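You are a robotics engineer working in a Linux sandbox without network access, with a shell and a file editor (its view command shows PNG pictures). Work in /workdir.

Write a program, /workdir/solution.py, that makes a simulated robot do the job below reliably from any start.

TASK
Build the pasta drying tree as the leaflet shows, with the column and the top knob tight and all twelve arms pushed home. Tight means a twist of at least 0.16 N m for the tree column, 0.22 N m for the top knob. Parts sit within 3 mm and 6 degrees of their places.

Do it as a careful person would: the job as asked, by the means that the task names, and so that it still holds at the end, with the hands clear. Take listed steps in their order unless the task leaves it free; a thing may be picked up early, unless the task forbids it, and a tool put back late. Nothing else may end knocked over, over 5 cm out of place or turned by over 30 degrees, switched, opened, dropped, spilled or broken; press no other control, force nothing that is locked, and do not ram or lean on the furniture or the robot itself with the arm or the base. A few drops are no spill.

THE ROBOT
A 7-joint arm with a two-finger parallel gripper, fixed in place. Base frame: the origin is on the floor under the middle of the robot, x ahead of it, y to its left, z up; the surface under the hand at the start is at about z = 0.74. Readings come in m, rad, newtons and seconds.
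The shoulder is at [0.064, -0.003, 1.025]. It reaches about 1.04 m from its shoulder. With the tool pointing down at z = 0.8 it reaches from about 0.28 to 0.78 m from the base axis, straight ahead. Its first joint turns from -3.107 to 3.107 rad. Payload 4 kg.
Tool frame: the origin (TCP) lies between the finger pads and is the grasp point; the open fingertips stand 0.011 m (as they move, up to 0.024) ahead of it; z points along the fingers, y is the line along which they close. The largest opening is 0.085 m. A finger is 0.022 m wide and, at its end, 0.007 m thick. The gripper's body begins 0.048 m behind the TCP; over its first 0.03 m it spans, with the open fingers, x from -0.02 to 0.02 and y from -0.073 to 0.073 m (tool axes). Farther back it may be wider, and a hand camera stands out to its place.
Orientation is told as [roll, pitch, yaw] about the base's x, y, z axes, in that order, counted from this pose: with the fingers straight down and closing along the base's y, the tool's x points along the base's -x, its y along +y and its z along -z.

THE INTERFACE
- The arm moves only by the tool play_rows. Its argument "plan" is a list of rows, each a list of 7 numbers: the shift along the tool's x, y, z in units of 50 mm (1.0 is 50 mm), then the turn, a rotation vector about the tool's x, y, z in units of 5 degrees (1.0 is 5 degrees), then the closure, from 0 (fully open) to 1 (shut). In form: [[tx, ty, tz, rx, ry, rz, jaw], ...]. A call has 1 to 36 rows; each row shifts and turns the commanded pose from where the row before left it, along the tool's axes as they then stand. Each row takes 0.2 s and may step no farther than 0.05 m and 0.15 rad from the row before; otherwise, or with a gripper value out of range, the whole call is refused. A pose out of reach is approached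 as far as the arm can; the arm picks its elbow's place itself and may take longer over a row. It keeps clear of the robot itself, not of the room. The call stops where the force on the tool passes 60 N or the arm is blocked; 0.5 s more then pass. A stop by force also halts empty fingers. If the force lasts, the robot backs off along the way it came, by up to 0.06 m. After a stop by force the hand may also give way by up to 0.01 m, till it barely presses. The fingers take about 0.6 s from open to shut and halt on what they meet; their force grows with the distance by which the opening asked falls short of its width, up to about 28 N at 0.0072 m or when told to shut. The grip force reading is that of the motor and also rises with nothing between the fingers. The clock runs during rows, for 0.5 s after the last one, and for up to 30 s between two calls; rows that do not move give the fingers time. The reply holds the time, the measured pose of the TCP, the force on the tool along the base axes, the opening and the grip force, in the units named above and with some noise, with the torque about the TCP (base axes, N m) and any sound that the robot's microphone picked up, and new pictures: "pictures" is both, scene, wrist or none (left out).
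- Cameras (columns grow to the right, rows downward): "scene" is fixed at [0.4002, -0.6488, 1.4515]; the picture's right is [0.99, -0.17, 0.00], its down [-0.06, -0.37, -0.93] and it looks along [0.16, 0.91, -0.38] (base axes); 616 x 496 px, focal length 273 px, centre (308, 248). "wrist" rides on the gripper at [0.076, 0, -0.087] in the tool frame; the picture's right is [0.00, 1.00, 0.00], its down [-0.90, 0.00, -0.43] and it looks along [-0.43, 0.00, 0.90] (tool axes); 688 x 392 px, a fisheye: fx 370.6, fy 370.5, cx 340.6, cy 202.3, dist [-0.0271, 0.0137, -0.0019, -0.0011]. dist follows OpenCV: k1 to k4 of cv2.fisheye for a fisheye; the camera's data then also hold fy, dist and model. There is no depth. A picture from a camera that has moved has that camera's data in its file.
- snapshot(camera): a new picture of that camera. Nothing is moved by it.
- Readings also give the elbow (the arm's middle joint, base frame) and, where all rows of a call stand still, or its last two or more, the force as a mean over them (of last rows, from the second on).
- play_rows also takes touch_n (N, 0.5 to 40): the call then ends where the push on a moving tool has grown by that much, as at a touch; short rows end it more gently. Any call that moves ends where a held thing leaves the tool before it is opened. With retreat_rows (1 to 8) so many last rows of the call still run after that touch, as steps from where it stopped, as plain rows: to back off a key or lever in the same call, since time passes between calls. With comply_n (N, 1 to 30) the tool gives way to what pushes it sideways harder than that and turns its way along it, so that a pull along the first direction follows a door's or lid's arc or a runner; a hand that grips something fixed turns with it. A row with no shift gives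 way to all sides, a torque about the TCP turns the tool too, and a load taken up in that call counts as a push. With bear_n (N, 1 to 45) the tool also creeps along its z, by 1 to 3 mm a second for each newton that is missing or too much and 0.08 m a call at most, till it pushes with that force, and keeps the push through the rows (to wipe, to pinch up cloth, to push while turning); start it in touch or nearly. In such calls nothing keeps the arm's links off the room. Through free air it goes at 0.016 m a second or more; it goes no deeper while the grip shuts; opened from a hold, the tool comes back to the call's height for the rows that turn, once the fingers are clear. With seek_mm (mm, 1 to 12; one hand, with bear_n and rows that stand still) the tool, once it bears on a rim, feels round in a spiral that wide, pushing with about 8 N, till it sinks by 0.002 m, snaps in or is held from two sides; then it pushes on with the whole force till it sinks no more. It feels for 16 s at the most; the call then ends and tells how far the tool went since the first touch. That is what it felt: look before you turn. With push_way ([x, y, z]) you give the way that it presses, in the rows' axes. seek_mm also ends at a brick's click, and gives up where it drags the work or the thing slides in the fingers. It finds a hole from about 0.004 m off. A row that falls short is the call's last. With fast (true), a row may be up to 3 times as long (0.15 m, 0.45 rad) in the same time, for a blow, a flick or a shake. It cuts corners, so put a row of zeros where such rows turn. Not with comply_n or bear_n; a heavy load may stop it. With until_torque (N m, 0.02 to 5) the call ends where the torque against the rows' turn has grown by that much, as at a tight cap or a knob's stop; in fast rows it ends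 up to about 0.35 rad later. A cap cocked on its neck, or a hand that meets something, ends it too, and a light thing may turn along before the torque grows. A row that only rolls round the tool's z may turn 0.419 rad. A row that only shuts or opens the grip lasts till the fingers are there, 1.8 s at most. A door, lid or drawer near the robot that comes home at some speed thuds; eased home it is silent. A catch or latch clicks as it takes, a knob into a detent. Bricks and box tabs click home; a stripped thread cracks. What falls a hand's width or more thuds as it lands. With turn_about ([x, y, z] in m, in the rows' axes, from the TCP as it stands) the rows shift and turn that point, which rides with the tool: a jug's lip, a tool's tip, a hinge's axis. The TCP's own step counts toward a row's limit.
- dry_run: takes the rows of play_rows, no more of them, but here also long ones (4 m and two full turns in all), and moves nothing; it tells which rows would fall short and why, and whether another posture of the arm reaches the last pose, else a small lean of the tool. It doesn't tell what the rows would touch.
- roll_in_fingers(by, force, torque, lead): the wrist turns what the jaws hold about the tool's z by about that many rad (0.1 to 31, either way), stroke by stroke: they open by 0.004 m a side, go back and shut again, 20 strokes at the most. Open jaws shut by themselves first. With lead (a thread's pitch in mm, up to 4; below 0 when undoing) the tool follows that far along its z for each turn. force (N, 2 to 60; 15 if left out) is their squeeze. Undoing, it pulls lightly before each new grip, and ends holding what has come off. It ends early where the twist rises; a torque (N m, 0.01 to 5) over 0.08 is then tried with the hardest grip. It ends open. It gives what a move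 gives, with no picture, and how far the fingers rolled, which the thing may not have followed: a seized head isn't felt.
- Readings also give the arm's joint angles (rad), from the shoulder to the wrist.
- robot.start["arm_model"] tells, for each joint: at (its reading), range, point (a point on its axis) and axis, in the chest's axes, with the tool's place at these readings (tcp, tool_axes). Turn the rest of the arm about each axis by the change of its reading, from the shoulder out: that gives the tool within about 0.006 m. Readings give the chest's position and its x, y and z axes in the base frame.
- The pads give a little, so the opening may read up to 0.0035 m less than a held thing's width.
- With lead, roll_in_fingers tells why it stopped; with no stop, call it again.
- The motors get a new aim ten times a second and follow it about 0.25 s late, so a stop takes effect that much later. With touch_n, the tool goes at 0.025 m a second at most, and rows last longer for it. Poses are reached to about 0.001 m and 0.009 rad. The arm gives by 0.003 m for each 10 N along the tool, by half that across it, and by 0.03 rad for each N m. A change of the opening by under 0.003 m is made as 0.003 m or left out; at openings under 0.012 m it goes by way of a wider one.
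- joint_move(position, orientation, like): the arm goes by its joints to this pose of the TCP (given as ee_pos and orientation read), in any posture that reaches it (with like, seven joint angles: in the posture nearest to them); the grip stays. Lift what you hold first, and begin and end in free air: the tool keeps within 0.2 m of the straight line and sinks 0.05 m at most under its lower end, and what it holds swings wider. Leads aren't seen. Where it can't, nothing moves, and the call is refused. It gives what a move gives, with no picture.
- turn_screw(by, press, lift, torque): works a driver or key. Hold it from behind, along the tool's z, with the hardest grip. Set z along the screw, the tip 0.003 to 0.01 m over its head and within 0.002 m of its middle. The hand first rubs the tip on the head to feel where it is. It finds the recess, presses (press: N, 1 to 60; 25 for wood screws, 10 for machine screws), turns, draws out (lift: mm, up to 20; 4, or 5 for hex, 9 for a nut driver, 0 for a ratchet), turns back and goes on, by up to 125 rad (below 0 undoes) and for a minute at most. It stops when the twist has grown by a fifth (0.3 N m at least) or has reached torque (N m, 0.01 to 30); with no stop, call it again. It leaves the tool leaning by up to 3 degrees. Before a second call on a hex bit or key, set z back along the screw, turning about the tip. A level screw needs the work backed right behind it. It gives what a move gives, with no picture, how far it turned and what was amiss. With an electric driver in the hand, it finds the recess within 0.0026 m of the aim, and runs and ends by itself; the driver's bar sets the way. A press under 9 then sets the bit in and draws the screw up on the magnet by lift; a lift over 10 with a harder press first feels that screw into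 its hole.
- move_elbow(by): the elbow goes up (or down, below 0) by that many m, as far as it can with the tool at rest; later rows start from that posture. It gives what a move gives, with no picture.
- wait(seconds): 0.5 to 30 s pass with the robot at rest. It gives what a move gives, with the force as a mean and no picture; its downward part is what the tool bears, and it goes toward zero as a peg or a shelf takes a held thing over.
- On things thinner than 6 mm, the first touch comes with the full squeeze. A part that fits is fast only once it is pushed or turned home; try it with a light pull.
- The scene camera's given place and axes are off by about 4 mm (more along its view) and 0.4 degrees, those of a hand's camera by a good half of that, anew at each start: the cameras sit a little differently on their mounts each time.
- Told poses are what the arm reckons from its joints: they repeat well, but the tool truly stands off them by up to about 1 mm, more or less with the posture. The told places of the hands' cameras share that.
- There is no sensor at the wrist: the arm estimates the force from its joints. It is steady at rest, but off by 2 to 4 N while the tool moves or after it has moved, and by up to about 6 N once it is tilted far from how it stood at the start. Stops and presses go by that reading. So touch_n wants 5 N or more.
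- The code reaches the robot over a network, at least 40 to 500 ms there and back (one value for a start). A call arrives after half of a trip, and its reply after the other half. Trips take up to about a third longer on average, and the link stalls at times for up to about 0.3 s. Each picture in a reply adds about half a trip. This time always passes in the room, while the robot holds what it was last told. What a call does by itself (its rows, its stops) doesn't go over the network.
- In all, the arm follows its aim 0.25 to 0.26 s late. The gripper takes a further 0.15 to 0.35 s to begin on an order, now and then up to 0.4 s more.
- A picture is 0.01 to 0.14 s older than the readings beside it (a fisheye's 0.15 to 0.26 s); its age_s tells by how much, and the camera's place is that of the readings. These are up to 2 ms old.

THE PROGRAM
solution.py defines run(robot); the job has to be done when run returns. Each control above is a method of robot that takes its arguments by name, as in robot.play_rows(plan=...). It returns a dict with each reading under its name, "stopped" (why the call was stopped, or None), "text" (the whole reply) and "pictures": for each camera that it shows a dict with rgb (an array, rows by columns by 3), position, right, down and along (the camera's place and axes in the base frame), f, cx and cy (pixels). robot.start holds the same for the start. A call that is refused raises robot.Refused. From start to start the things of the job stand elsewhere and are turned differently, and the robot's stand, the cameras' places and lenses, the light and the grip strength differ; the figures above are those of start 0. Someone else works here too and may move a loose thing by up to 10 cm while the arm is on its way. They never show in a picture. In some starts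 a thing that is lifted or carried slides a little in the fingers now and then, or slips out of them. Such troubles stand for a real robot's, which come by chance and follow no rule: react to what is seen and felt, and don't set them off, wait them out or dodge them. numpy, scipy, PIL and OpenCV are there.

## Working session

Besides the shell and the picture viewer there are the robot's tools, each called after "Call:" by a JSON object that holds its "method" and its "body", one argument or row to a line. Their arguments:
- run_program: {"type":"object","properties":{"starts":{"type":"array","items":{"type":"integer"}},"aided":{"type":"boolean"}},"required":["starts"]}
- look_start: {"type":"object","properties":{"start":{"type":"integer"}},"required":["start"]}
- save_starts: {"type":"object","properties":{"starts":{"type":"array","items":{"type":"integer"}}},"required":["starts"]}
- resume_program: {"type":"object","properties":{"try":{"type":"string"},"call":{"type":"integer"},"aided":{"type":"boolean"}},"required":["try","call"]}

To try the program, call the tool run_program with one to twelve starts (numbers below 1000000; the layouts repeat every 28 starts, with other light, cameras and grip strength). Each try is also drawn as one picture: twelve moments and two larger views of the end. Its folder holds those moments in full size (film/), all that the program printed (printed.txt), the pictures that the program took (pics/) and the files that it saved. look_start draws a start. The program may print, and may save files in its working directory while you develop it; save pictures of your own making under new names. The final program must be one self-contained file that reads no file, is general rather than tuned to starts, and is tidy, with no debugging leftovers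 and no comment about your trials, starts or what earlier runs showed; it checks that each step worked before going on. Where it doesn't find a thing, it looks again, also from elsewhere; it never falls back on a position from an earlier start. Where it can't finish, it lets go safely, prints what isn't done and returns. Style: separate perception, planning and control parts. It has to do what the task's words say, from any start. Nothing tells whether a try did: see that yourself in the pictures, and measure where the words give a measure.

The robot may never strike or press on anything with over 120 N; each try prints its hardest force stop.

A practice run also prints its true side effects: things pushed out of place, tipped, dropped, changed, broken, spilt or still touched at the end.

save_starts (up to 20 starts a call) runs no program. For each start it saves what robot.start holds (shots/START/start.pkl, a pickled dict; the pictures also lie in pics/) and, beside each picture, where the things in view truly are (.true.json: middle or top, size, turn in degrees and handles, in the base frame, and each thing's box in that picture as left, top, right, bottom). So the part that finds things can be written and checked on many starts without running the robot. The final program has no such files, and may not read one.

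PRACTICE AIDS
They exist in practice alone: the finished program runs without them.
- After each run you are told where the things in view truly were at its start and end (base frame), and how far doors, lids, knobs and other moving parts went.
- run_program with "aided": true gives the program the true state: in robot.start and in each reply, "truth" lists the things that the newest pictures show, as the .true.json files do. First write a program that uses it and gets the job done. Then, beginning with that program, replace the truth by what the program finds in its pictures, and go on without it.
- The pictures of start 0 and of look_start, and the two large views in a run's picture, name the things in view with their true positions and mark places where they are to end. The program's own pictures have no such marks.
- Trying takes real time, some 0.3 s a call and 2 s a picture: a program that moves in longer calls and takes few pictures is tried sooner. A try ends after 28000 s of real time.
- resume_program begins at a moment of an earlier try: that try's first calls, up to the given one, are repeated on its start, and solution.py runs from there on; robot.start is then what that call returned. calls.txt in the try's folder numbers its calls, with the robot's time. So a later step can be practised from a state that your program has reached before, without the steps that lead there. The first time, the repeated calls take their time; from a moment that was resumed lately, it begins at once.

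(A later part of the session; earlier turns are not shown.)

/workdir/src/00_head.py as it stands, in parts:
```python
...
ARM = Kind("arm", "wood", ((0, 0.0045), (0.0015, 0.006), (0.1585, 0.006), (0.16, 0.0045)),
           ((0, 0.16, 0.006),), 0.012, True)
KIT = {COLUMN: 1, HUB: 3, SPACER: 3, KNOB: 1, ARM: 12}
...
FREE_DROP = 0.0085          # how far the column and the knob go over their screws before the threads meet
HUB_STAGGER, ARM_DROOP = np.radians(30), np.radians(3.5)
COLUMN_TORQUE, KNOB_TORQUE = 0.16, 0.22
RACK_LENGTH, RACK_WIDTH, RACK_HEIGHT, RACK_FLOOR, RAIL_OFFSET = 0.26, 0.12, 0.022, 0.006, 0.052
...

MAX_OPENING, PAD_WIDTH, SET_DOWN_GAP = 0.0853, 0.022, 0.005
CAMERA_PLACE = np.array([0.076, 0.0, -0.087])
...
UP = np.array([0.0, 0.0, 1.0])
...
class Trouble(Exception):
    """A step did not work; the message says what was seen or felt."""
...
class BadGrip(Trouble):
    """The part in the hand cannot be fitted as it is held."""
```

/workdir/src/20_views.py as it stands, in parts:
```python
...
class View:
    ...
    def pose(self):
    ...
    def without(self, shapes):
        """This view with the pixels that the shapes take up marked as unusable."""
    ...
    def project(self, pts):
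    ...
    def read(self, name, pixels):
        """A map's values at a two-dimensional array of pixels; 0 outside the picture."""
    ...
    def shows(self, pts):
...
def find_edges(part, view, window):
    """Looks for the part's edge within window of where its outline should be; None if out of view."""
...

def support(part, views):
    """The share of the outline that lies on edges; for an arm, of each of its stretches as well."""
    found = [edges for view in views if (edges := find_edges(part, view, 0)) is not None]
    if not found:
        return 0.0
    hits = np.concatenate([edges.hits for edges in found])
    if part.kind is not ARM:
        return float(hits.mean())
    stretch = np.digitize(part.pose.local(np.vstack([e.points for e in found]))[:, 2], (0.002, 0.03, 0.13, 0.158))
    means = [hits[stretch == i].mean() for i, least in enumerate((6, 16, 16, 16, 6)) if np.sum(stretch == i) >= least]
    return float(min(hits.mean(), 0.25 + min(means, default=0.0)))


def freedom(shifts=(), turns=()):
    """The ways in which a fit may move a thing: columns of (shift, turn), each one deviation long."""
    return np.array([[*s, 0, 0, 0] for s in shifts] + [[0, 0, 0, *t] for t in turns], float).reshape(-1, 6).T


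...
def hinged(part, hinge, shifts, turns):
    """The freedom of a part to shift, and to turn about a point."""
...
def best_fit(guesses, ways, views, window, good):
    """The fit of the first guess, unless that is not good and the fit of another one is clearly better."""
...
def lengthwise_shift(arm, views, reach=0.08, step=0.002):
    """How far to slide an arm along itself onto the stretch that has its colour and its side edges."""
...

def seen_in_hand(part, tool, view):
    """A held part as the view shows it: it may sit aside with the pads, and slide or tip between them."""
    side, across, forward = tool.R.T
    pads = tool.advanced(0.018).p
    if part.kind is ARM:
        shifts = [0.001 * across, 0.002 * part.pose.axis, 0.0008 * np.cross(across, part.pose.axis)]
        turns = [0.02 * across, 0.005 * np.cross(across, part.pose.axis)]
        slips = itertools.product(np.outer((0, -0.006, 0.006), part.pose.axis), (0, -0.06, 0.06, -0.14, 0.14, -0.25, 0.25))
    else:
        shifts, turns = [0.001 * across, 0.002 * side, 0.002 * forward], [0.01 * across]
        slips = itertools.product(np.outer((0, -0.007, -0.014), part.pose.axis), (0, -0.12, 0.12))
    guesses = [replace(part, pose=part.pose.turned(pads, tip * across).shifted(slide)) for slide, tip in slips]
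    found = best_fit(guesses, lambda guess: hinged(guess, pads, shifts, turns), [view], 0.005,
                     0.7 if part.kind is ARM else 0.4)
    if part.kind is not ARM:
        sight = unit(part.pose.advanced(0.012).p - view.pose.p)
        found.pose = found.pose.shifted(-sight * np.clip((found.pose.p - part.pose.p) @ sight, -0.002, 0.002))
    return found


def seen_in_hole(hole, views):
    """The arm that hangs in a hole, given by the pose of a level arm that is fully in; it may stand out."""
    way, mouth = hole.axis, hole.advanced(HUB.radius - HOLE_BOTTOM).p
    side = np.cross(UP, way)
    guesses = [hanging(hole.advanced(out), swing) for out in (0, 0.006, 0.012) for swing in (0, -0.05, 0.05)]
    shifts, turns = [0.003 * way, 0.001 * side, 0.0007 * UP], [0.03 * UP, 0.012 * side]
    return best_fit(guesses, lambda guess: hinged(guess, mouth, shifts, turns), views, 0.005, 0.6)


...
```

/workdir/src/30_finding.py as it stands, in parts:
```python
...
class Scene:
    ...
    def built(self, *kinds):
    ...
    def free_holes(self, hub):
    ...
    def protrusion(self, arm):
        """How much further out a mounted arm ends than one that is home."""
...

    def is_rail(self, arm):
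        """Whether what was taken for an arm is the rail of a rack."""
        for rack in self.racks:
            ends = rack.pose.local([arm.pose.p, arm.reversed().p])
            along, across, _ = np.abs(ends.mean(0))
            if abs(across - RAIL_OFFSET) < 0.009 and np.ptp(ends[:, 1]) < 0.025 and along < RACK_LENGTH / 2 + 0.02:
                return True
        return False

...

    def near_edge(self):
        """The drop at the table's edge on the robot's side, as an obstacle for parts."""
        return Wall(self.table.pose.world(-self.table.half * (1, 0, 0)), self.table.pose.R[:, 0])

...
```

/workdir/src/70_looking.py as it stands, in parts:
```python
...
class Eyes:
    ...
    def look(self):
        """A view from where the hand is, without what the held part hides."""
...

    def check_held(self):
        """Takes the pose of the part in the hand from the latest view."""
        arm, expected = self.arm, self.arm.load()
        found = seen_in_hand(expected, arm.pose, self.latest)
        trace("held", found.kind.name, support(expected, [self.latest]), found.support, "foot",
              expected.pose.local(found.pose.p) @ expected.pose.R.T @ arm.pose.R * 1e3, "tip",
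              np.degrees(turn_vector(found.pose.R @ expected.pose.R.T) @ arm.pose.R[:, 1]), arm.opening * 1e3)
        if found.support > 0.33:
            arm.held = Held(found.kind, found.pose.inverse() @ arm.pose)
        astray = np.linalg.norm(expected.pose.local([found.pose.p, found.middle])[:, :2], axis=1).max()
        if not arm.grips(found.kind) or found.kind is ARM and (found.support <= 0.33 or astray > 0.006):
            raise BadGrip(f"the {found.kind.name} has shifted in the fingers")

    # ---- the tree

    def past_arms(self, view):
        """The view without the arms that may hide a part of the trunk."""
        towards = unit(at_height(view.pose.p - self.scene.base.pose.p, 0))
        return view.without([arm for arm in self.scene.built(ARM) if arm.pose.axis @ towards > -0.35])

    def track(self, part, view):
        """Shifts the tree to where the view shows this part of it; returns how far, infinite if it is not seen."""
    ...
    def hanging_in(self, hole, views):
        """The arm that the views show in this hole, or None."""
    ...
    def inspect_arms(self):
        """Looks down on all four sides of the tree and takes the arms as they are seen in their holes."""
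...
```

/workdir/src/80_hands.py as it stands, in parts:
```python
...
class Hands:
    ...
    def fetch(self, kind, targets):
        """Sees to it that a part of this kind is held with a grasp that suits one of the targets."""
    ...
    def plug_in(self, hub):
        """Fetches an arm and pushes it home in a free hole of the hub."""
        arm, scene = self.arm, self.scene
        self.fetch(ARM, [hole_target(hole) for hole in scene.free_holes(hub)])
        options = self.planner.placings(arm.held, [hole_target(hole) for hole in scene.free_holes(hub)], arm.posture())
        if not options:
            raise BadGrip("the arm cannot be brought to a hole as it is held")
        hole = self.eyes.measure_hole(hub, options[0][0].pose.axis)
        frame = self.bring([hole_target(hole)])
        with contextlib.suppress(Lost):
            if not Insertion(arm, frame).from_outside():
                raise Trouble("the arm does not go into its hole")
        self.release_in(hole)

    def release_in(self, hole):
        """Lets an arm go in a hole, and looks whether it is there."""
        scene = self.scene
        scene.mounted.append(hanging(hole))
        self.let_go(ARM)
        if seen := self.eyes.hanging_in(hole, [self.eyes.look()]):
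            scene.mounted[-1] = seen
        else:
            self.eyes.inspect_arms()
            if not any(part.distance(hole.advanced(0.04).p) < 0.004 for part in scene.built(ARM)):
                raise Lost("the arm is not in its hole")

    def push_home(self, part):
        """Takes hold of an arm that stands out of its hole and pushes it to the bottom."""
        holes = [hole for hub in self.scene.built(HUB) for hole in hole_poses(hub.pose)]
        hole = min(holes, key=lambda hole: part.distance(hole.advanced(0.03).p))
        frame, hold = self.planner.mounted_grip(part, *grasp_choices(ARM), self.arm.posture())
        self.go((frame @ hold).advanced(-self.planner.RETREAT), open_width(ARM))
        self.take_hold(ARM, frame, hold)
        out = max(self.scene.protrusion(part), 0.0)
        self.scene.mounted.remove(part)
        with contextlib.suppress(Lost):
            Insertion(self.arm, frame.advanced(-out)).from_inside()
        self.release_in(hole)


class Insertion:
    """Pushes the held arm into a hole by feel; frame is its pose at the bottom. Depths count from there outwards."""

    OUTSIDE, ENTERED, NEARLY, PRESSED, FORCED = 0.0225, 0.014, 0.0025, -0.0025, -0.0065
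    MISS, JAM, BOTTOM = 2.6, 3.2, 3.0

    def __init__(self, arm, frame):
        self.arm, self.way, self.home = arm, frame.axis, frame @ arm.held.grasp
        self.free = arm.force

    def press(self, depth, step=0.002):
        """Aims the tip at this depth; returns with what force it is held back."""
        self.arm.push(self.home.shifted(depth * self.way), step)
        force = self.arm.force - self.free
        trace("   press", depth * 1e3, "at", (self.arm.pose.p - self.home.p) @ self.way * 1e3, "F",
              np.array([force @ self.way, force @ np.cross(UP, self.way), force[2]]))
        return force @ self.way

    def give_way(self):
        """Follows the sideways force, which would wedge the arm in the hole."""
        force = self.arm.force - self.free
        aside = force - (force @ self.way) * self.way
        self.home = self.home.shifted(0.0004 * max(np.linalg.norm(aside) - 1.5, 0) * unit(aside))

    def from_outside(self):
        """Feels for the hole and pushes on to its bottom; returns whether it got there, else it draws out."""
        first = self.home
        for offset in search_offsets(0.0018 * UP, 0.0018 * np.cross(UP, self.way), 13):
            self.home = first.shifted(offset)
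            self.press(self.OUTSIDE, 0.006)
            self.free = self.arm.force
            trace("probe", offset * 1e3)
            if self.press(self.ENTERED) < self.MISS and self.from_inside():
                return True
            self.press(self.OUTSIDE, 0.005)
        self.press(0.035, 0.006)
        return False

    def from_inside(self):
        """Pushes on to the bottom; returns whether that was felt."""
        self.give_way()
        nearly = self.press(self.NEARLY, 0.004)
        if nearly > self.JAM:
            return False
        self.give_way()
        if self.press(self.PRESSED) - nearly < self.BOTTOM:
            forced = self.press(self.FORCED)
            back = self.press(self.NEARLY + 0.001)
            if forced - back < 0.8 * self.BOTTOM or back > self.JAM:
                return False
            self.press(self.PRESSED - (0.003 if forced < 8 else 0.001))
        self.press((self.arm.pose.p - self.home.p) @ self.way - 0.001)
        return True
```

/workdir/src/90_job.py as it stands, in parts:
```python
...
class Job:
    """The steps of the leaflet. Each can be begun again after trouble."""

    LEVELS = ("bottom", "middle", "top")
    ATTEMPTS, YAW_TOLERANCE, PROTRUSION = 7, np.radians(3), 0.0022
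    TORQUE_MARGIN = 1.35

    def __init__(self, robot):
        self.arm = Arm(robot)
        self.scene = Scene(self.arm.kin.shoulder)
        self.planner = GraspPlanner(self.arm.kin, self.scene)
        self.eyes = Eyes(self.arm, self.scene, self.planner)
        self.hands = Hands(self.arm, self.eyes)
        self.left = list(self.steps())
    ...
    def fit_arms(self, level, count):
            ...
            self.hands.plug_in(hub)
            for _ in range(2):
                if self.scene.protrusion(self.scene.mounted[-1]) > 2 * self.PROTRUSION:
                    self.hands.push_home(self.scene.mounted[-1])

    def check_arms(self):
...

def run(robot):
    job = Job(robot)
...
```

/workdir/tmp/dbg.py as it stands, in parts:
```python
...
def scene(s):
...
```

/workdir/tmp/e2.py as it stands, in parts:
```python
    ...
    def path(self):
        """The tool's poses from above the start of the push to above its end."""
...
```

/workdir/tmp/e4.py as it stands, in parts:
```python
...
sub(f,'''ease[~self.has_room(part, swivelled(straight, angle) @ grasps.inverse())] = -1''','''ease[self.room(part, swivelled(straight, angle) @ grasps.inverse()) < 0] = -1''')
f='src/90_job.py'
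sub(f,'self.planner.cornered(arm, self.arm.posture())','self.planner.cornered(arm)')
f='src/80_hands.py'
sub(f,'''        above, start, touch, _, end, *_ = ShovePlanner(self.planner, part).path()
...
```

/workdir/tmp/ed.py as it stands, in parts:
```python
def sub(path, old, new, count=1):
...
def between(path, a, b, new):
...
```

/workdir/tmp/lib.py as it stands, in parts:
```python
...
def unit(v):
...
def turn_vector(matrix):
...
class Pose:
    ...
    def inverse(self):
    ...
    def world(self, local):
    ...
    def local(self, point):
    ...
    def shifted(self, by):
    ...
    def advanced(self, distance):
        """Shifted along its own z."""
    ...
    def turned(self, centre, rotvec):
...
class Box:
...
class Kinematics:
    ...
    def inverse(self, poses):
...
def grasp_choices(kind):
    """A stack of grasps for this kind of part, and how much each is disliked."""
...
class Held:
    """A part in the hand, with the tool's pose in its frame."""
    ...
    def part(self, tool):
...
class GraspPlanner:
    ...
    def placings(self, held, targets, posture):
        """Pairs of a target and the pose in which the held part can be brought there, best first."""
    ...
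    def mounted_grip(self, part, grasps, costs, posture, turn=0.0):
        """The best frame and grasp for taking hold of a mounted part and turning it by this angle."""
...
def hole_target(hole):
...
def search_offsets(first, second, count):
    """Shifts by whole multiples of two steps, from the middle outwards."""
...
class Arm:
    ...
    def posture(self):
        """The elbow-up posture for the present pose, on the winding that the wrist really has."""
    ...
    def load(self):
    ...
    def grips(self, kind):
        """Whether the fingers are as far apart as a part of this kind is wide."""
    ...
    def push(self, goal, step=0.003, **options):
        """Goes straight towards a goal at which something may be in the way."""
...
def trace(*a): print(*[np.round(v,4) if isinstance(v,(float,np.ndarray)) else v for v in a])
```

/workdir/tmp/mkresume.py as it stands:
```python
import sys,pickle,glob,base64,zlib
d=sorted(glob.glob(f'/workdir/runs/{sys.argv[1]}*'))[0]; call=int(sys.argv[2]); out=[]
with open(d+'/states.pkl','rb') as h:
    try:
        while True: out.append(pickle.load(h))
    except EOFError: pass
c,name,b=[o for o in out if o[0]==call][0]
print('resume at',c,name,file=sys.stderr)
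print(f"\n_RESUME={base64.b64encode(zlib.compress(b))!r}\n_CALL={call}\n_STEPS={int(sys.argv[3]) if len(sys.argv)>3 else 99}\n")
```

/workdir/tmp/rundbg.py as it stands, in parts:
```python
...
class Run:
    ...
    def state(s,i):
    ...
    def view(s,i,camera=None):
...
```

```bash
cd /workdir && cp -r src tmp/src_047 && python3 - <<'E'
import sys; sys.path.insert(0,'tmp')
from ed import *
V='src/20_views.py'
between(V,'def support(part, views):','def freedom(','''def stretch_support(part, views, bounds, least_points):
    """The share of the outline that lies on edges: in all, and between bounds along the axis where enough is in view."""
    found = [edges for view in views if (edges := find_edges(part, view, 0)) is not None]
    if not found:
        return 0.0, []
    hits = np.concatenate([edges.hits for edges in found])
    stretch = np.digitize(part.pose.local(np.vstack([edges.points for edges in found]))[:, 2], bounds)
    return hits.mean(), [hits[stretch == i].mean() for i, least in enumerate(least_points) if sum(stretch == i) >= least]


def support(part, views):
    """The share of the outline that lies on edges; an arm also needs some in each of its stretches."""
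    whole, stretches = stretch_support(part, views, (0.002, 0.03, 0.13, 0.158), (6, 16, 16, 16, 6))
    return float(min(whole, 0.25 + min(stretches, default=0.0)) if part.kind is ARM else whole)


''')
between(V,'def seen_in_hand(','def seen_in_hole(','''def fitted_in_hand(part, tool, view, slides=(0.0,), tips=(0.0,)):
    """The best fit of a held part: it may sit aside with the pads, and have slid or tipped between them."""
    side, across, forward = tool.R.T
    pads, axis = tool.advanced(PAD_CENTRE).p, part.pose.axis
    if part.kind is ARM:
        normal = np.cross(across, axis)
        shifts, turns = [0.001 * across, 0.002 * axis, 0.0015 * normal], [0.02 * across, 0.005 * normal]
    else:
        shifts, turns = [0.001 * across, 0.002 * side, 0.002 * forward], [0.01 * across]
    guesses = [replace(part, pose=part.pose.turned(pads, tip * across).shifted(slide * axis))
               for slide, tip in itertools.product(slides, tips)]
    return best_fit(guesses, lambda guess: hinged(guess, pads, shifts, turns), [view], 0.005, 0.4)


def seen_in_hand(part, tool, view):
    """A held part as the view shows it, however it has slipped."""
    if part.kind is ARM:
        return fitted_in_hand(part, tool, view, (0.0, lengthwise_shift(part, [view])), (0.0, -0.1, 0.1, -0.25, 0.25))
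    found = fitted_in_hand(part, tool, view, (0.0, -0.007, -0.014), (0.0, -0.12, 0.12))
    sight = unit(part.pose.advanced(0.012).p - view.pose.p)
    found.pose = found.pose.shifted(-sight * np.clip((found.pose.p - part.pose.p) @ sight, -0.002, 0.002))
    return found


def sitting_in_hand(arm, tool, view, woodwork):
    """The held arm as the view shows it, or None if its colour or its edges are not about where they should be.

    Edges in front of other woodwork are left out.
    """
    plain = view.without(woodwork)
    found = fitted_in_hand(arm, tool, plain)
    core = found.pose.world(np.outer(np.arange(0.004, ARM.length - 0.003, 0.001), UP))
    lit = view.shows(core) & (np.linalg.norm(core - tool.advanced(PAD_CENTRE).p, axis=1) > 0.03)
    gaps = np.sum(lit & (view.read("wood", view.project(core[None]))[0] < 0.5))
    _, stretches = stretch_support(found, [plain], (0.002, 0.158), (6, 16, 6))
    trace("   sitting", gaps, np.array(stretches) * 100, arm.pose.local(found.pose.p) * 1e3)
    sits = gaps <= 4 and min(stretches, default=1.0) > 0.35 and np.linalg.norm(found.pose.p - arm.pose.p) < 0.007
    return found if sits else None


''')
sub('src/00_head.py','MAX_OPENING, PAD_WIDTH, SET_DOWN_GAP = 0.0853, 0.022, 0.005','MAX_OPENING, PAD_WIDTH, PAD_CENTRE, SET_DOWN_GAP = 0.0853, 0.022, 0.018, 0.005')
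sub('src/30_finding.py','''    def near_edge(self):''','''    def woodwork(self):
        """The things that have the colour of an arm."""
        racks = [Box(rack.pose, rack.half + RACK_HEIGHT * UP) for rack in self.racks]
        return racks + [part for part in self.mounted + self.loose if part.kind.colour == ARM.colour]

    def near_edge(self):''')
L='src/70_looking.py'
between(L,'    def check_held(self):','    # ---- the tree','''    def check_held(self):
        """Takes the pose of the part in the hand from the latest view; an arm has to sit about as it was taken."""
        arm, expected = self.arm, self.arm.load()
        sitting = expected.kind is ARM and sitting_in_hand(expected, arm.pose, self.latest, self.scene.woodwork())
        found = sitting or seen_in_hand(expected, arm.pose, self.latest)
        trace("held", found.kind.name, support(expected, [self.latest]), found.support, "foot",
              expected.pose.local(found.pose.p) @ expected.pose.R.T @ arm.pose.R * 1e3, "tip",
              np.degrees(turn_vector(found.pose.R @ expected.pose.R.T) @ arm.pose.R[:, 1]), arm.opening * 1e3)
        if sitting or found.support > 0.33:
            arm.held = Held(found.kind, found.pose.inverse() @ arm.pose)
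        if not arm.grips(found.kind) or found.kind is ARM and not sitting:
            raise BadGrip(f"the {found.kind.name} has shifted in the fingers")

''')
H='src/80_hands.py'
sub(H,'''        self.fetch(ARM, [hole_target(hole) for hole in scene.free_holes(hub)])
        options = self.planner.placings(arm.held, [hole_target(hole) for hole in scene.free_holes(hub)], arm.posture())
''','''        targets = [hole_target(hole) for hole in scene.free_holes(hub)]
        self.fetch(ARM, targets)
        self.eyes.look()
        self.eyes.check_held()
        options = self.planner.placings(arm.held, targets, arm.posture())
''')
sub(H,'''        if seen := self.eyes.hanging_in(hole, [self.eyes.look()]):
            scene.mounted[-1] = seen
''','''        seen = self.eyes.hanging_in(hole, [self.eyes.look()])
        if seen and seen.support > 0.45 and scene.protrusion(seen) < 2 * PROTRUSION:
            scene.mounted[-1] = seen
''')
sub(H,'''"""Lets an arm go in a hole, and looks whether it is there."""''','''"""Lets an arm go in a hole and looks whether it is home; if in doubt, also from above."""''')
sub(H,'''        frame, hold = self.planner.mounted_grip(part, *grasp_choices(ARM), self.arm.posture())
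''','''        part.support = 0.0
        frame, hold = self.planner.mounted_grip(part, *grasp_choices(ARM), self.arm.posture())
''')
between(H,'class Insertion:',None,'''class Insertion:
    """Pushes the held arm into a hole by feel; frame is its pose at the bottom. Depths count from there outwards.

    Resistance is the force reading plus a share for how far the tool lags behind its aim, which is less noisy.
    """

    OUTSIDE, ENTERED, NEARLY, PRESSED, FORCED = 0.025, 0.014, 0.0025, -0.0025, -0.0065
    STIFFNESS, TOUCH, BOTTOM = 1500.0, 3.9, 4.8

    def __init__(self, arm, frame):
        self.arm, self.way, self.home = arm, frame.axis, frame @ arm.held.grasp
        self.tare()

    def tare(self):
        self.free_force, self.free_lag = self.arm.force, self.arm.pose.p - self.arm.aim.p

    @property
    def depth(self):
        return (self.arm.pose.p - self.free_lag - self.home.p) @ self.way

    def press(self, depth, step=0.002):
        """Aims the tip at this depth; returns the resistance."""
        self.arm.push(self.home.shifted(depth * self.way), step)
        force = self.arm.force - self.free_force
        trace("   press", depth * 1e3, "at", self.depth * 1e3, "F",
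              np.array([force @ self.way, force @ np.cross(UP, self.way), force[2]]))
        return force @ self.way + self.STIFFNESS * (self.depth - depth)

    def give_way(self):
        """Follows the sideways force, which would wedge the arm in the hole."""
        force = self.arm.force - self.free_force
        aside = force - (force @ self.way) * self.way
        self.home = self.home.shifted(0.0004 * max(np.linalg.norm(aside) - 1.5, 0) * unit(aside))

    def ease_off(self):
        """Takes the push off: a tree that is let go while it is tipped flings the arm out."""
        for _ in range(5):
            if self.press(self.depth - 0.0005) < self.TOUCH:
                break

    def from_outside(self):
        """Feels for the hole and pushes on to its bottom; returns whether it got there, else it draws out."""
        first = self.home
        for offset in search_offsets(0.0018 * UP, 0.0018 * np.cross(UP, self.way), 13):
            self.home = first.shifted(offset)
            self.press(self.OUTSIDE, 0.006)
            self.tare()
            trace("probe", offset * 1e3)
            if self.press(self.ENTERED) < self.TOUCH and self.from_inside():
                return True
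            self.press(self.OUTSIDE, 0.005)
        self.press(0.035, 0.006)
        return False

    def from_inside(self):
        """Pushes on until something resists; returns whether that was at the depth of the bottom."""
        for depth in np.arange(self.NEARLY, max(self.depth - 0.002, 2 * self.NEARLY), 0.006)[::-1]:
            self.give_way()
            if (nearly := self.press(depth, 0.004)) > self.TOUCH:
                self.ease_off()
                return False
        self.give_way()
        felt = any(self.press(depth) - nearly > self.BOTTOM for depth in (self.PRESSED, self.FORCED))
        self.ease_off()
        return felt


''')
J='src/90_job.py'
sub(J,'ATTEMPTS, YAW_TOLERANCE, PROTRUSION = 7, np.radians(3), 0.0022\n    TORQUE_MARGIN = 1.35','ATTEMPTS, YAW_TOLERANCE, TORQUE_MARGIN = 7, np.radians(3), 1.35')
sub(J,'''            for _ in range(2):
                if self.scene.protrusion(self.scene.mounted[-1]) > 2 * self.PROTRUSION:
                    self.hands.push_home(self.scene.mounted[-1])
''','''            for _ in range(2):
                if standing_out := self.scene.standing_out(2 * PROTRUSION):
                    self.hands.push_home(standing_out[0])
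''')
between(J,'        scene = self.scene\n        for _ in range(3):\n            self.eyes.inspect_arms()','def run(robot)','''        for _ in range(KIT[ARM]):
            self.eyes.inspect_arms()
            if standing_out := self.scene.standing_out(PROTRUSION):
                self.hands.push_home(standing_out[0])
            elif len(self.scene.built(ARM)) == KIT[ARM]:
                return
            for level in range(3):
                self.fit_arms(level, 4)
        raise Trouble("not all arms stay home")


''')
sub('src/30_finding.py','''    def is_rail(self, arm):''','''    def standing_out(self, allowed):
        """The mounted arms that stand out by more than is allowed, the worst first."""
        return sorted((arm for arm in self.built(ARM) if self.protrusion(arm) > allowed), key=self.protrusion)[::-1]

    def is_rail(self, arm):''')
sub('src/00_head.py','HUB_STAGGER, ARM_DROOP =','PROTRUSION = 0.0022         # how far an arm may be seen to stand out and still count as home\nHUB_STAGGER, ARM_DROOP =')
E
tail -c 200 tmp/src_047/80_hands.py | od -c | tail -3; ./build.sh && cat > tmp/t_h3.py <<'E'
from t_h1 import *
import collections
runs={}
rej=[]
for name,i,t,e,tool,v,vm in data:
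    r=runs.setdefault(name,Run(name)); sc=r.state(i)['scene']
    f=sitting_in_hand(e,tool,v,sc.woodwork())
    if not f:
        g=seen_in_hand(e,tool,v); print('rejected',name,i,g.support,e.pose.local(g.pose.p)*1e3,e.pose.local(g.middle)*1e3)
for slide,tip,drop in [(s,0,0) for s in (5,-5,8,-8,15,-15,40,-40)]+[(0,a,0) for a in (4,-4,8,-8,15,-15)]+[(0,0,d) for d in (6,-6)]:
    res=[]
    for name,i,t,e,tool,v,vm in data[::2]:
        w=runs[name].state(i)['scene'].woodwork()
        ref=sitting_in_hand(e,tool,v,w)
        if not ref: continue
        g=replace(ref,pose=ref.pose.turned(tool.advanced(0.018).p,np.radians(tip)*tool.R[:,1]).advanced(slide/1e3).shifted(drop/1e3*UP))
        f=sitting_in_hand(g,tool,v,w)
        if f: d=ref.pose.local(f.pose.p)*1e3
        res.append('rej' if not f else 'good' if abs(d[2])<3 and np.hypot(d[0],d[1])<3.5 else 'BAD')
    print(slide,tip,drop,{k:res.count(k) for k in ('good','rej','BAD')})
E
cd tmp && python3 t_h3.py
```

```text
0000260   )  \n                                   r   e   t   u   r   n
0000300       T   r   u   e  \n  \n  \n
0000310
rejected 047_start15 405 0.9258038809934424 [ -2.4845   0.3294 -75.5372] [-2.3366  0.2684  4.4627]
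5 0 0 {'good': 37, 'rej': 3, 'BAD': 0}
-5 0 0 {'good': 35, 'rej': 0, 'BAD': 5}
8 0 0 {'good': 0, 'rej': 29, 'BAD': 11}
-8 0 0 {'good': 0, 'rej': 35, 'BAD': 5}
15 0 0 {'good': 0, 'rej': 35, 'BAD': 5}
-15 0 0 {'good': 0, 'rej': 36, 'BAD': 4}
40 0 0 {'good': 0, 'rej': 39, 'BAD': 1}
-40 0 0 {'good': 0, 'rej': 39, 'BAD': 1}
0 4 0 {'good': 29, 'rej': 7, 'BAD': 4}
0 -4 0 {'good': 31, 'rej': 7, 'BAD': 2}
0 8 0 {'good': 0, 'rej': 36, 'BAD': 4}
0 -8 0 {'good': 0, 'rej': 35, 'BAD': 5}
0 15 0 {'good': 0, 'rej': 38, 'BAD': 2}
0 -15 0 {'good': 0, 'rej': 35, 'BAD': 5}
0 0 6 {'good': 37, 'rej': 1, 'BAD': 2}
0 0 -6 {'good': 31, 'rej': 8, 'BAD': 1}
```

```bash
cd /workdir && ls && cat build.sh && wc -l src/*.py && ls runs | tail -8
```

```text
build.sh
exp
pics
runs
shots
solution.py
src
start0
tmp
#!/bin/bash
# usage: build.sh [debug|final|resume RUN CALL [STEPS] [exp.py]|experiment.py]
cd /workdir
case "$1" in
 final) cat src/[0-9]*.py | python3 tmp/strip.py > solution.py;;
 debug|"") cat src/[0-9]*.py exp/trace.py > solution.py;;
 resume) (cat src/[0-9]*.py $5; python3 tmp/mkresume.py $2 $3 $4; cat exp/trace.py) > solution.py;;
 *) cat src/[0-9]*.py "$@" exp/trace.py > solution.py;;
esac
python3 -c "import ast;ast.parse(open('/workdir/solution.py').read())"
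(cat src/[0-9]*.py; echo; echo "def trace(*a): print(*[np.round(v,4) if isinstance(v,(float,np.ndarray)) else v for v in a])") > tmp/lib.py
    95 src/00_head.py
   254 src/10_geometry.py
   461 src/20_views.py
   325 src/30_finding.py
   200 src/40_planning.py
   395 src/50_grasps.py
   159 src/60_control.py
   279 src/70_looking.py
   364 src/80_hands.py
   173 src/90_job.py
  2705 total
044_start31
044_start33
045_start6
045_start8
046_start10
046_start8
047_start14
047_start15
```

```bash
cd /workdir && ./build.sh && cat src/00_head.py src/10_geometry.py
```

```text
"""Builds the pasta drying tree of the leaflet.

Order of the leaflet: column on the marble base; three times a hub and a spacer, each hub
turned 30 degrees further anticlockwise; the top knob; four arms per hub, from the bottom up.

Parts of this file: dimensions, geometry, perception, planning, control, the job.
All lengths are in metres, angles in radians, and places in the robot's base frame.
"""
import contextlib
import copy
import functools
import itertools
from dataclasses import dataclass, field, replace

import cv2
import numpy as np
from scipy import ndimage
from scipy.spatial.transform import Rotation

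# ======================================================================================
# Dimensions
# ======================================================================================


@dataclass(frozen=True)
class Kind:
    """A kind of part. All are round about their own z axis, which starts at their foot."""
    name: str
    colour: str
    profile: tuple          # (height, radius) along the outline of the coloured portion
    blocks: tuple           # (from, to, radius) of the cylinders that enclose the whole part
    grip_width: float = 0.0
    reversible: bool = False
    slope: float = 0.0      # how its axis rises when it lies on its side

    @property
    def length(self):
        return self.blocks[-1][1]

    @property
    def radius(self):
        return max(block[2] for block in self.blocks)


BASE = Kind("base", "white", ((0.021, 0.085), (0.024, 0.082)), ((0, 0.024, 0.085), (0.024, 0.038, 0.005)))
COLUMN = Kind("column", "wood",
              ((0, 0.026), (0.008, 0.026), (0.022, 0.015), (0.108, 0.015), (0.116, 0.02), (0.12, 0.02)),
              ((0, 0.02, 0.026), (0.02, 0.11, 0.015), (0.11, 0.12, 0.02), (0.12, 0.28, 0.004)), 0.030, False, -0.06)
ROD = Kind("rod", "usable", ((0, 0.004), (0.16, 0.004)), ((0, 0.16, 0.004),), 0.008)
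HUB = Kind("hub", "brown", ((0, 0.028), (0.028, 0.028)), ((0, 0.028, 0.028),), 0.056, True)
SPACER = Kind("spacer", "wood", ((0, 0.014), (0.02, 0.014)), ((0, 0.02, 0.014),), 0.028, True)
KNOB = Kind("knob", "green",
            ((0, 0.012), (0.008, 0.012), (0.012, 0.0154), (0.018, 0.0175), (0.024, 0.0175), (0.030, 0.0154),
             (0.035, 0.011), (0.039, 0.003)), ((0, 0.039, 0.018),), 0.034, False, 0.29)
ARM = Kind("arm", "wood", ((0, 0.0045), (0.0015, 0.006), (0.1585, 0.006), (0.16, 0.0045)),
           ((0, 0.16, 0.006),), 0.012, True)

KIT = {COLUMN: 1, HUB: 3, SPACER: 3, KNOB: 1, ARM: 12}

TABLE_Z = 0.74
BASE_HEIGHT, SHOULDER_HEIGHT = 0.024, 0.12
HOLE_RADIUS, HOLE_BOTTOM = 0.0066, 0.0095
KNOB_CENTRE, THREAD_PITCH = 0.021, 0.00125
FREE_DROP = 0.0085          # how far the column and the knob go over their screws before the threads meet
PROTRUSION = 0.0022         # how far an arm may be seen to stand out and still count as home
HUB_STAGGER, ARM_DROOP = np.radians(30), np.radians(3.5)
COLUMN_TORQUE, KNOB_TORQUE = 0.16, 0.22
RACK_LENGTH, RACK_WIDTH, RACK_HEIGHT, RACK_FLOOR, RAIL_OFFSET = 0.26, 0.12, 0.022, 0.006, 0.052
LEAFLET_WIDTH, LEAFLET_HEIGHT, LEAFLET_LEAN = 0.42, 0.30, 0.33

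MAX_OPENING, PAD_WIDTH, PAD_CENTRE, SET_DOWN_GAP = 0.0853, 0.022, 0.018, 0.005
CAMERA_PLACE = np.array([0.076, 0.0, -0.087])
CAMERA_REACH = np.radians(52.5)     # how far off the tool's z the hand camera sees, past the fingers

UP = np.array([0.0, 0.0, 1.0])
TOOL_DOWN = np.diag([-1.0, 1.0, -1.0])
FELL_SHORT = "it fell short"


class Trouble(Exception):
    """A step did not work; the message says what was seen or felt."""


class NoWay(Trouble):
    """A pose cannot be reached."""


class Lost(Trouble):
    """A thing is not where it was last seen."""


class BadGrip(Trouble):
    """The part in the hand cannot be fitted as it is held."""


# ======================================================================================
# Geometry
# ======================================================================================

def unit(v):
    v = np.asarray(v, float)
    return v / np.maximum(np.linalg.norm(v, axis=-1, keepdims=True), 1e-12)


def dot(a, b):
    return np.sum(a * b, axis=-1)


def ramp(x, low, high):
    """0 up to low and 1 from high on; high may be the smaller one."""
    return np.clip((x - low) / (high - low), 0, 1)


def wrap(angle, period=2 * np.pi):
    return (np.asarray(angle) + period / 2) % period - period / 2


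def heading(angle):
    """Level unit vector(s) at this angle from the x axis."""
    angle = np.asarray(angle, float)
    return np.stack([np.cos(angle), np.sin(angle), np.zeros_like(angle)], -1)


def bearing(v):
    return np.arctan2(v[..., 1], v[..., 0])


def at_height(point, z):
    return np.array([point[0], point[1], z], float)


def level_distance(a, b):
    return np.hypot(a[..., 0] - b[..., 0], a[..., 1] - b[..., 1])


def about(axis, angle):
    """Rotation matrix, or stack of them, about the coordinate axis 0, 1 or 2."""
    angle = np.asarray(angle, float)
    i, j = (axis + 1) % 3, (axis + 2) % 3
    m = np.zeros(angle.shape + (3, 3))
    m[..., axis, axis] = 1.0
    m[..., i, i] = m[..., j, j] = np.cos(angle)
    m[..., j, i] = np.sin(angle)
    m[..., i, j] = -np.sin(angle)
    return m


def turn_matrix(rotvec):
    return Rotation.from_rotvec(rotvec).as_matrix()


def turn_vector(matrix):
    return Rotation.from_matrix(matrix).as_rotvec()


def axes_along(direction):
    """Axes whose z is this direction and whose y is level."""
    return about(2, bearing(direction)) @ about(1, np.arccos(np.clip(unit(direction)[2], -1, 1)))


def tool_axes(camera_side, lean=0.0):
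    """Axes of the downward tool with the hand camera towards the bearing camera_side.

    A positive lean moves the wrist to the camera's side.
    """
    return about(2, camera_side) @ about(1, lean) @ about(0, np.pi)


@dataclass
class Pose:
    """A place and axes (columns); both may be stacks."""
    p: np.ndarray
    R: np.ndarray

    def __matmul__(self, other):
        return Pose(self.p + (self.R @ other.p[..., None])[..., 0], self.R @ other.R)

    def __getitem__(self, index):
        return Pose(self.p[index], self.R[index])

    def inverse(self):
        back = np.swapaxes(self.R, -1, -2)
        return Pose(-(back @ self.p[..., None])[..., 0], back)

    @property
    def axis(self):
        return self.R[..., 2]

    def world(self, local):
        return self.p + np.asarray(local) @ self.R.T

    def local(self, point):
        return (np.asarray(point) - self.p) @ self.R

    def shifted(self, by):
        return Pose(self.p + by, self.R)

    def advanced(self, distance):
        """Shifted along its own z."""
        return self.shifted(distance * self.axis)

    def turned(self, centre, rotvec):
        m = turn_matrix(rotvec)
        return Pose(centre + m @ (self.p - centre), m @ self.R)

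    def towards(self, other, fraction):
        step = turn_vector(other.R @ self.R.T)
        return Pose(self.p + fraction * (other.p - self.p), turn_matrix(fraction * step) @ self.R)

    def gap(self, other):
        return (float(np.linalg.norm(other.p - self.p)),
                float(np.linalg.norm(turn_vector(other.R @ self.R.T))))


def upright(place, yaw=0.0):
    return Pose(np.asarray(place, float), about(2, yaw))


def spin(angle):
    """The pure turn(s) about z."""
    return Pose(np.zeros(np.shape(angle) + (3,)), about(2, angle))


def stack(poses):
    return Pose(np.array([s.p for s in poses]), np.array([s.R for s in poses]))


def holding(local, point, R):
    """The pose with axes R that brings its point local to point."""
    return Pose(np.asarray(point) - R @ np.asarray(local), R)


def cylinder_distance(local, low, high, radius):
    radial = np.hypot(local[..., 0], local[..., 1]) - radius
    axial = np.abs(local[..., 2] - (low + high) / 2) - (high - low) / 2
    return np.hypot(np.maximum(radial, 0), np.maximum(axial, 0)) + np.minimum(np.maximum(radial, axial), 0)


@dataclass(eq=False)
class Part:
    """A part with the pose of its foot; support is the share of its outline that was seen."""
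    kind: Kind
    pose: Pose
    support: float = 0.0

    @property
    def middle(self):
        return self.pose.advanced(self.kind.length / 2).p

    @property
    def standing(self):
        return self.pose.axis[2] > 0.9

    @property
    def plumb(self):
        return self.pose.axis[2] > 0.9999

    def reversed(self):
        return self.pose @ Pose(self.kind.length * UP, about(0, np.pi))

    def core(self):
        """Points along the axis of the coloured portion."""
        return self.pose.world(np.outer(np.linspace(0.1, 0.9, 7) * self.kind.profile[-1][0], UP))

    def distance(self, pts):
        local = self.pose.local(pts)
        return np.min([cylinder_distance(local, *block) for block in self.kind.blocks], axis=0)

    def hulls(self):
        """Sets of points whose convex hulls enclose the part."""
        round_ = heading(np.linspace(0, 2 * np.pi, 12, endpoint=False))
        return [self.pose.world(np.vstack([(radius + 0.003) * round_ + z * UP for z in np.linspace(low, high, 4)]))
                for low, high, radius in self.kind.blocks]

    def spheres(self):
        """Rows of (x, y, z, radius) that enclose the part."""
        rows = []
        for low, high, radius in self.kind.blocks:
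            inset = min(radius, high - low) / 2
            heights = np.linspace(low + inset, high - inset, int((high - low) / max(radius, 0.008) / 1.5) + 1)
            rows += [(*self.pose.advanced(z).p, radius) for z in heights]
        return np.array(rows)


def lying(kind, ground, yaw):
    """A part on its side, with the middle of its coloured portion over this point of the ground."""
    heights, radii = np.array(kind.profile).T
    centre = heights[-1] / 2
    rise = np.max(radii * np.cos(kind.slope) - (heights - centre) * np.sin(kind.slope))
    return Part(kind, holding(centre * UP, ground + rise * UP, axes_along(heading(yaw) + np.tan(kind.slope) * UP)))


def stacked(parts):
    """One part with the outline of these parts, which stand one on the other."""
    foot = parts[0].pose.p
    profile = [(z + part.pose.p[2] - foot[2], radius) for part in parts for z, radius in part.kind.profile]
    profile = tuple((z + 1e-5 * i, radius) for i, (z, radius) in enumerate(profile))
    return Part(Kind("tree", "timber", profile, ((0, profile[-1][0], HUB.radius),)), upright(foot))


def stack_height(level):
    """The height of the foot of a hub; for level 3 that of the knob."""
    return TABLE_Z + BASE_HEIGHT + SHOULDER_HEIGHT + level * (HUB.length + SPACER.length)


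def hole_poses(hub_pose):
    """The poses of level arms that are fully in the four holes of a hub."""
    ways = heading(bearing(hub_pose.R[:, 0]) + np.arange(4) * np.pi / 2)
    return [Pose(hub_pose.advanced(HUB.length / 2).p + HOLE_BOTTOM * way, axes_along(way)) for way in ways]


def hanging(hole, swing=0.0):
    """An arm in the hole with this pose; it droops in its socket, and may be swung aside."""
    mouth = hole.advanced(HUB.radius - HOLE_BOTTOM).p
    return Part(ARM, hole.turned(mouth, ARM_DROOP * np.cross(UP, hole.axis) + swing * UP))


@dataclass(eq=False)
class Box:
    pose: Pose
    half: np.ndarray

    def distance(self, pts):
        d = np.abs(self.pose.local(pts)) - self.half
        return np.linalg.norm(np.maximum(d, 0), axis=-1) + np.minimum(d.max(-1), 0)

    def hulls(self):
        return [self.pose.world(self.half * list(itertools.product(np.linspace(-1, 1, 5), repeat=3)))]

    def covers(self, pts, margin=0.0):
        """Whether the points lie over or under this upright box, widened by the margin."""
        return np.all(np.abs(self.pose.local(pts)[..., :2]) < self.half[:2] + margin, axis=-1)


@dataclass(eq=False)
class Wall:
    """Everything behind a plane."""
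    point: np.ndarray
    normal: np.ndarray

    def distance(self, pts):
        return (pts - self.point) @ self.normal


def fingertip_reach(opening):
    """How far the fingertips stand ahead of the TCP; the fingers swing on 57.5 mm links."""
    return float(np.sqrt(0.0575 ** 2 - (opening / 2 - 0.0057) ** 2)) - 0.033
```

Call:
{"method": "run_program", "body": {
  "starts": [16,17]
}}

```text
start 16: the program ran to its end; ended at 57 s after 58 calls; force stops 0; side effects: none; picture: runs/048_start16/film.png
truly, at the start (base frame, m): marble base middle [0.111, 0.317, 0.759], turned -129.0 degrees; arm hub middle [-0.255, 0.381, 0.754], turned -114.0 degrees; tree spacer middle [0.21, 0.516, 0.75], turned -28.0 degrees; drying arm middle [-0.068, 0.516, 0.746], turned -87.0 degrees; drying arm middle [0.054, 0.487, 0.746], turned 13.0 degrees; drying arm middle [-0.234, 0.52, 0.762], turned 94.0 degrees; drying arm middle [-0.392, 0.442, 0.746], turned 166.0 degrees; arm hub middle [-0.363, 0.347, 0.754], turned 35.0 degrees; tree spacer middle [0.596, 0.275, 0.75], turned 45.0 degrees; drying arm middle [-0.148, 0.525, 0.762], turned 94.0 degrees; drying arm middle [-0.387, 0.577, 0.746], turned -115.0 degrees; drying arm middle [0.42, 0.497, 0.752], turned -175.0 degrees; drying arm middle [0.379, 0.348, 0.746], turned -174.0 degrees; arm hub middle [-0.079, 0.375, 0.754], turned 121.0 degrees; tree spacer middle [0.564, 0.354, 0.75], turned 5.0 degrees; drying arm middle [0.222, 0.629, 0.746], turned 156.0 degrees
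truly, at the end (base frame, m): marble base middle [0.111, 0.317, 0.759], turned -129.0 degrees; arm hub middle [-0.255, 0.381, 0.754], turned -114.0 degrees; tree spacer middle [0.21, 0.516, 0.75], turned -28.0 degrees; drying arm middle [-0.068, 0.516, 0.746], turned -87.0 degrees; drying arm middle [0.054, 0.487, 0.746], turned 13.0 degrees; drying arm middle [-0.234, 0.52, 0.762], turned 94.0 degrees; drying arm middle [-0.392, 0.442, 0.746], turned 166.0 degrees; arm hub middle [-0.363, 0.347, 0.754], turned 35.0 degrees; tree spacer middle [0.596, 0.275, 0.75], turned 45.0 degrees; drying arm middle [-0.148, 0.525, 0.762], turned 94.0 degrees; drying arm middle [-0.387, 0.577, 0.746], turned -115.0 degrees; drying arm middle [0.42, 0.497, 0.752], turned -175.0 degrees; drying arm middle [0.379, 0.348, 0.746], turned -174.0 degrees; arm hub middle [-0.079, 0.375, 0.754], turned 121.0 degrees; tree spacer middle [0.564, 0.354, 0.75], turned 5.0 degrees; drying arm middle [0.222, 0.629, 0.746], turned 156.0 degrees
Trouble while looking over the table: the arm fell short of a pose.
Trouble while looking over the table: the arm fell short of a pose.
Trouble while looking over the table: the arm fell short of a pose.
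Trouble while looking over the table: the arm fell short of a pose.
Trouble while looking over the table: the arm fell short of a pose.
Trouble while looking over the table: the arm fell short of a pose.
Trouble while looking over the table: the arm fell short of a pose.
Not done: looking over the table; setting the column on its stud; screwing the column tight; fitting the bottom hub; fitting the bottom spacer; fitting the middle hub; fitting the middle spacer; fitting the top hub; fitting the top spacer; staggering the hubs; setting the knob on the rod; screwing the knob tight; making room at the arms; fitting arm 1 of the bottom hub; fitting arm 2 of the bottom hub; fitting arm 3 of the bottom hub; fitting arm 4 of the bottom hub; fitting arm 1 of the middle hub; fitting arm 2 of the middle hub; fitting arm 3 of the middle hub; fitting arm 4 of the middle hub; fitting arm 1 of the top hub; fitting arm 2 of the top hub; fitting arm 3 of the top hub; fitting arm 4 of the top hub; checking that all arms are home.

start 17: the program ran to its end; ended at 1709 s after 711 calls; force stops 0; side effects: none; picture: runs/048_start17/film.png
truly, at the start (base frame, m): marble base middle [0.455, 0.07, 0.759], turned -90.0 degrees; arm hub middle [0.365, 0.499, 0.754], turned 167.0 degrees; tree spacer middle [0.645, 0.022, 0.75], turned 171.0 degrees; drying arm middle [0.482, 0.587, 0.75], turned -82.0 degrees; drying arm middle [0.545, 0.376, 0.752], turned -75.0 degrees; drying arm middle [0.628, 0.461, 0.757], turned -151.0 degrees; drying arm middle [0.258, 0.365, 0.746], turned 102.0 degrees; arm hub middle [0.297, 0.058, 0.754], turned 146.0 degrees; tree spacer middle [0.355, -0.313, 0.75], turned -174.0 degrees; drying arm middle [0.672, 0.19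, 0.746], turned 96.0 degrees; drying arm middle [0.458, 0.29, 0.755], turned 1.0 degrees; drying arm middle [0.393, -0.066, 0.746], turned 12.0 degrees; drying arm middle [0.637, -0.094, 0.746], turned -94.0 degrees; arm hub middle [0.399, 0.206, 0.754], turned 166.0 degrees; tree spacer middle [0.269, -0.061, 0.75], turned -99.0 degrees; drying arm middle [0.405, -0.414, 0.746], turned -5.0 degrees
truly, at the end (base frame, m): marble base middle [0.455, 0.071, 0.759], turned -91.0 degrees; arm hub middle [0.455, 0.072, 0.994], turned 141.0 degrees; drying arm middle [0.4, 0.001, 0.989], turned -128.0 degrees; drying arm middle [0.545, 0.376, 0.752], turned -75.0 degrees; drying arm middle [0.385, 0.128, 0.989], turned 141.0 degrees; drying arm middle [0.427, 0.156, 0.941], turned 108.0 degrees; arm hub middle [0.455, 0.071, 0.946], turned -160.0 degrees; tree spacer middle [0.455, 0.071, 1.018], turned -152.0 degrees; drying arm middle [0.367, 0.085, 0.893], turned 171.0 degrees; drying arm middle [0.442, -0.017, 0.894], turned -99.0 degrees; drying arm middle [0.544, 0.062, 0.893], turned -6.0 degrees; drying arm middle [0.471, 0.159, 0.895], turned 79.0 degrees; arm hub middle [0.455, 0.072, 0.898], turned 171.0 degrees; drying arm middle [0.371, 0.041, 0.941], turned -161.0 degrees; drying arm middle [0.486, -0.012, 0.941], turned -70.0 degrees; drying arm middle [0.511, 0.142, 0.989], turned 52.0 degrees
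Trouble while fitting arm 2 of the top hub: the arm is no longer where it was seen.
Trouble while fitting arm 4 of the top hub: no arm is seen where it can be picked up.
Trouble while fitting arm 4 of the top hub: no arm is seen where it can be picked up.
Trouble while fitting arm 4 of the top hub: no arm is seen where it can be picked up.
Trouble while fitting arm 4 of the top hub: no arm is seen where it can be picked up.
Trouble while fitting arm 4 of the top hub: no arm is seen where it can be picked up.
Trouble while fitting arm 4 of the top hub: no arm is seen where it can be picked up.
Trouble while fitting arm 4 of the top hub: no arm is seen where it can be picked up.
Not done: fitting arm 4 of the top hub; checking that all arms are home.
```

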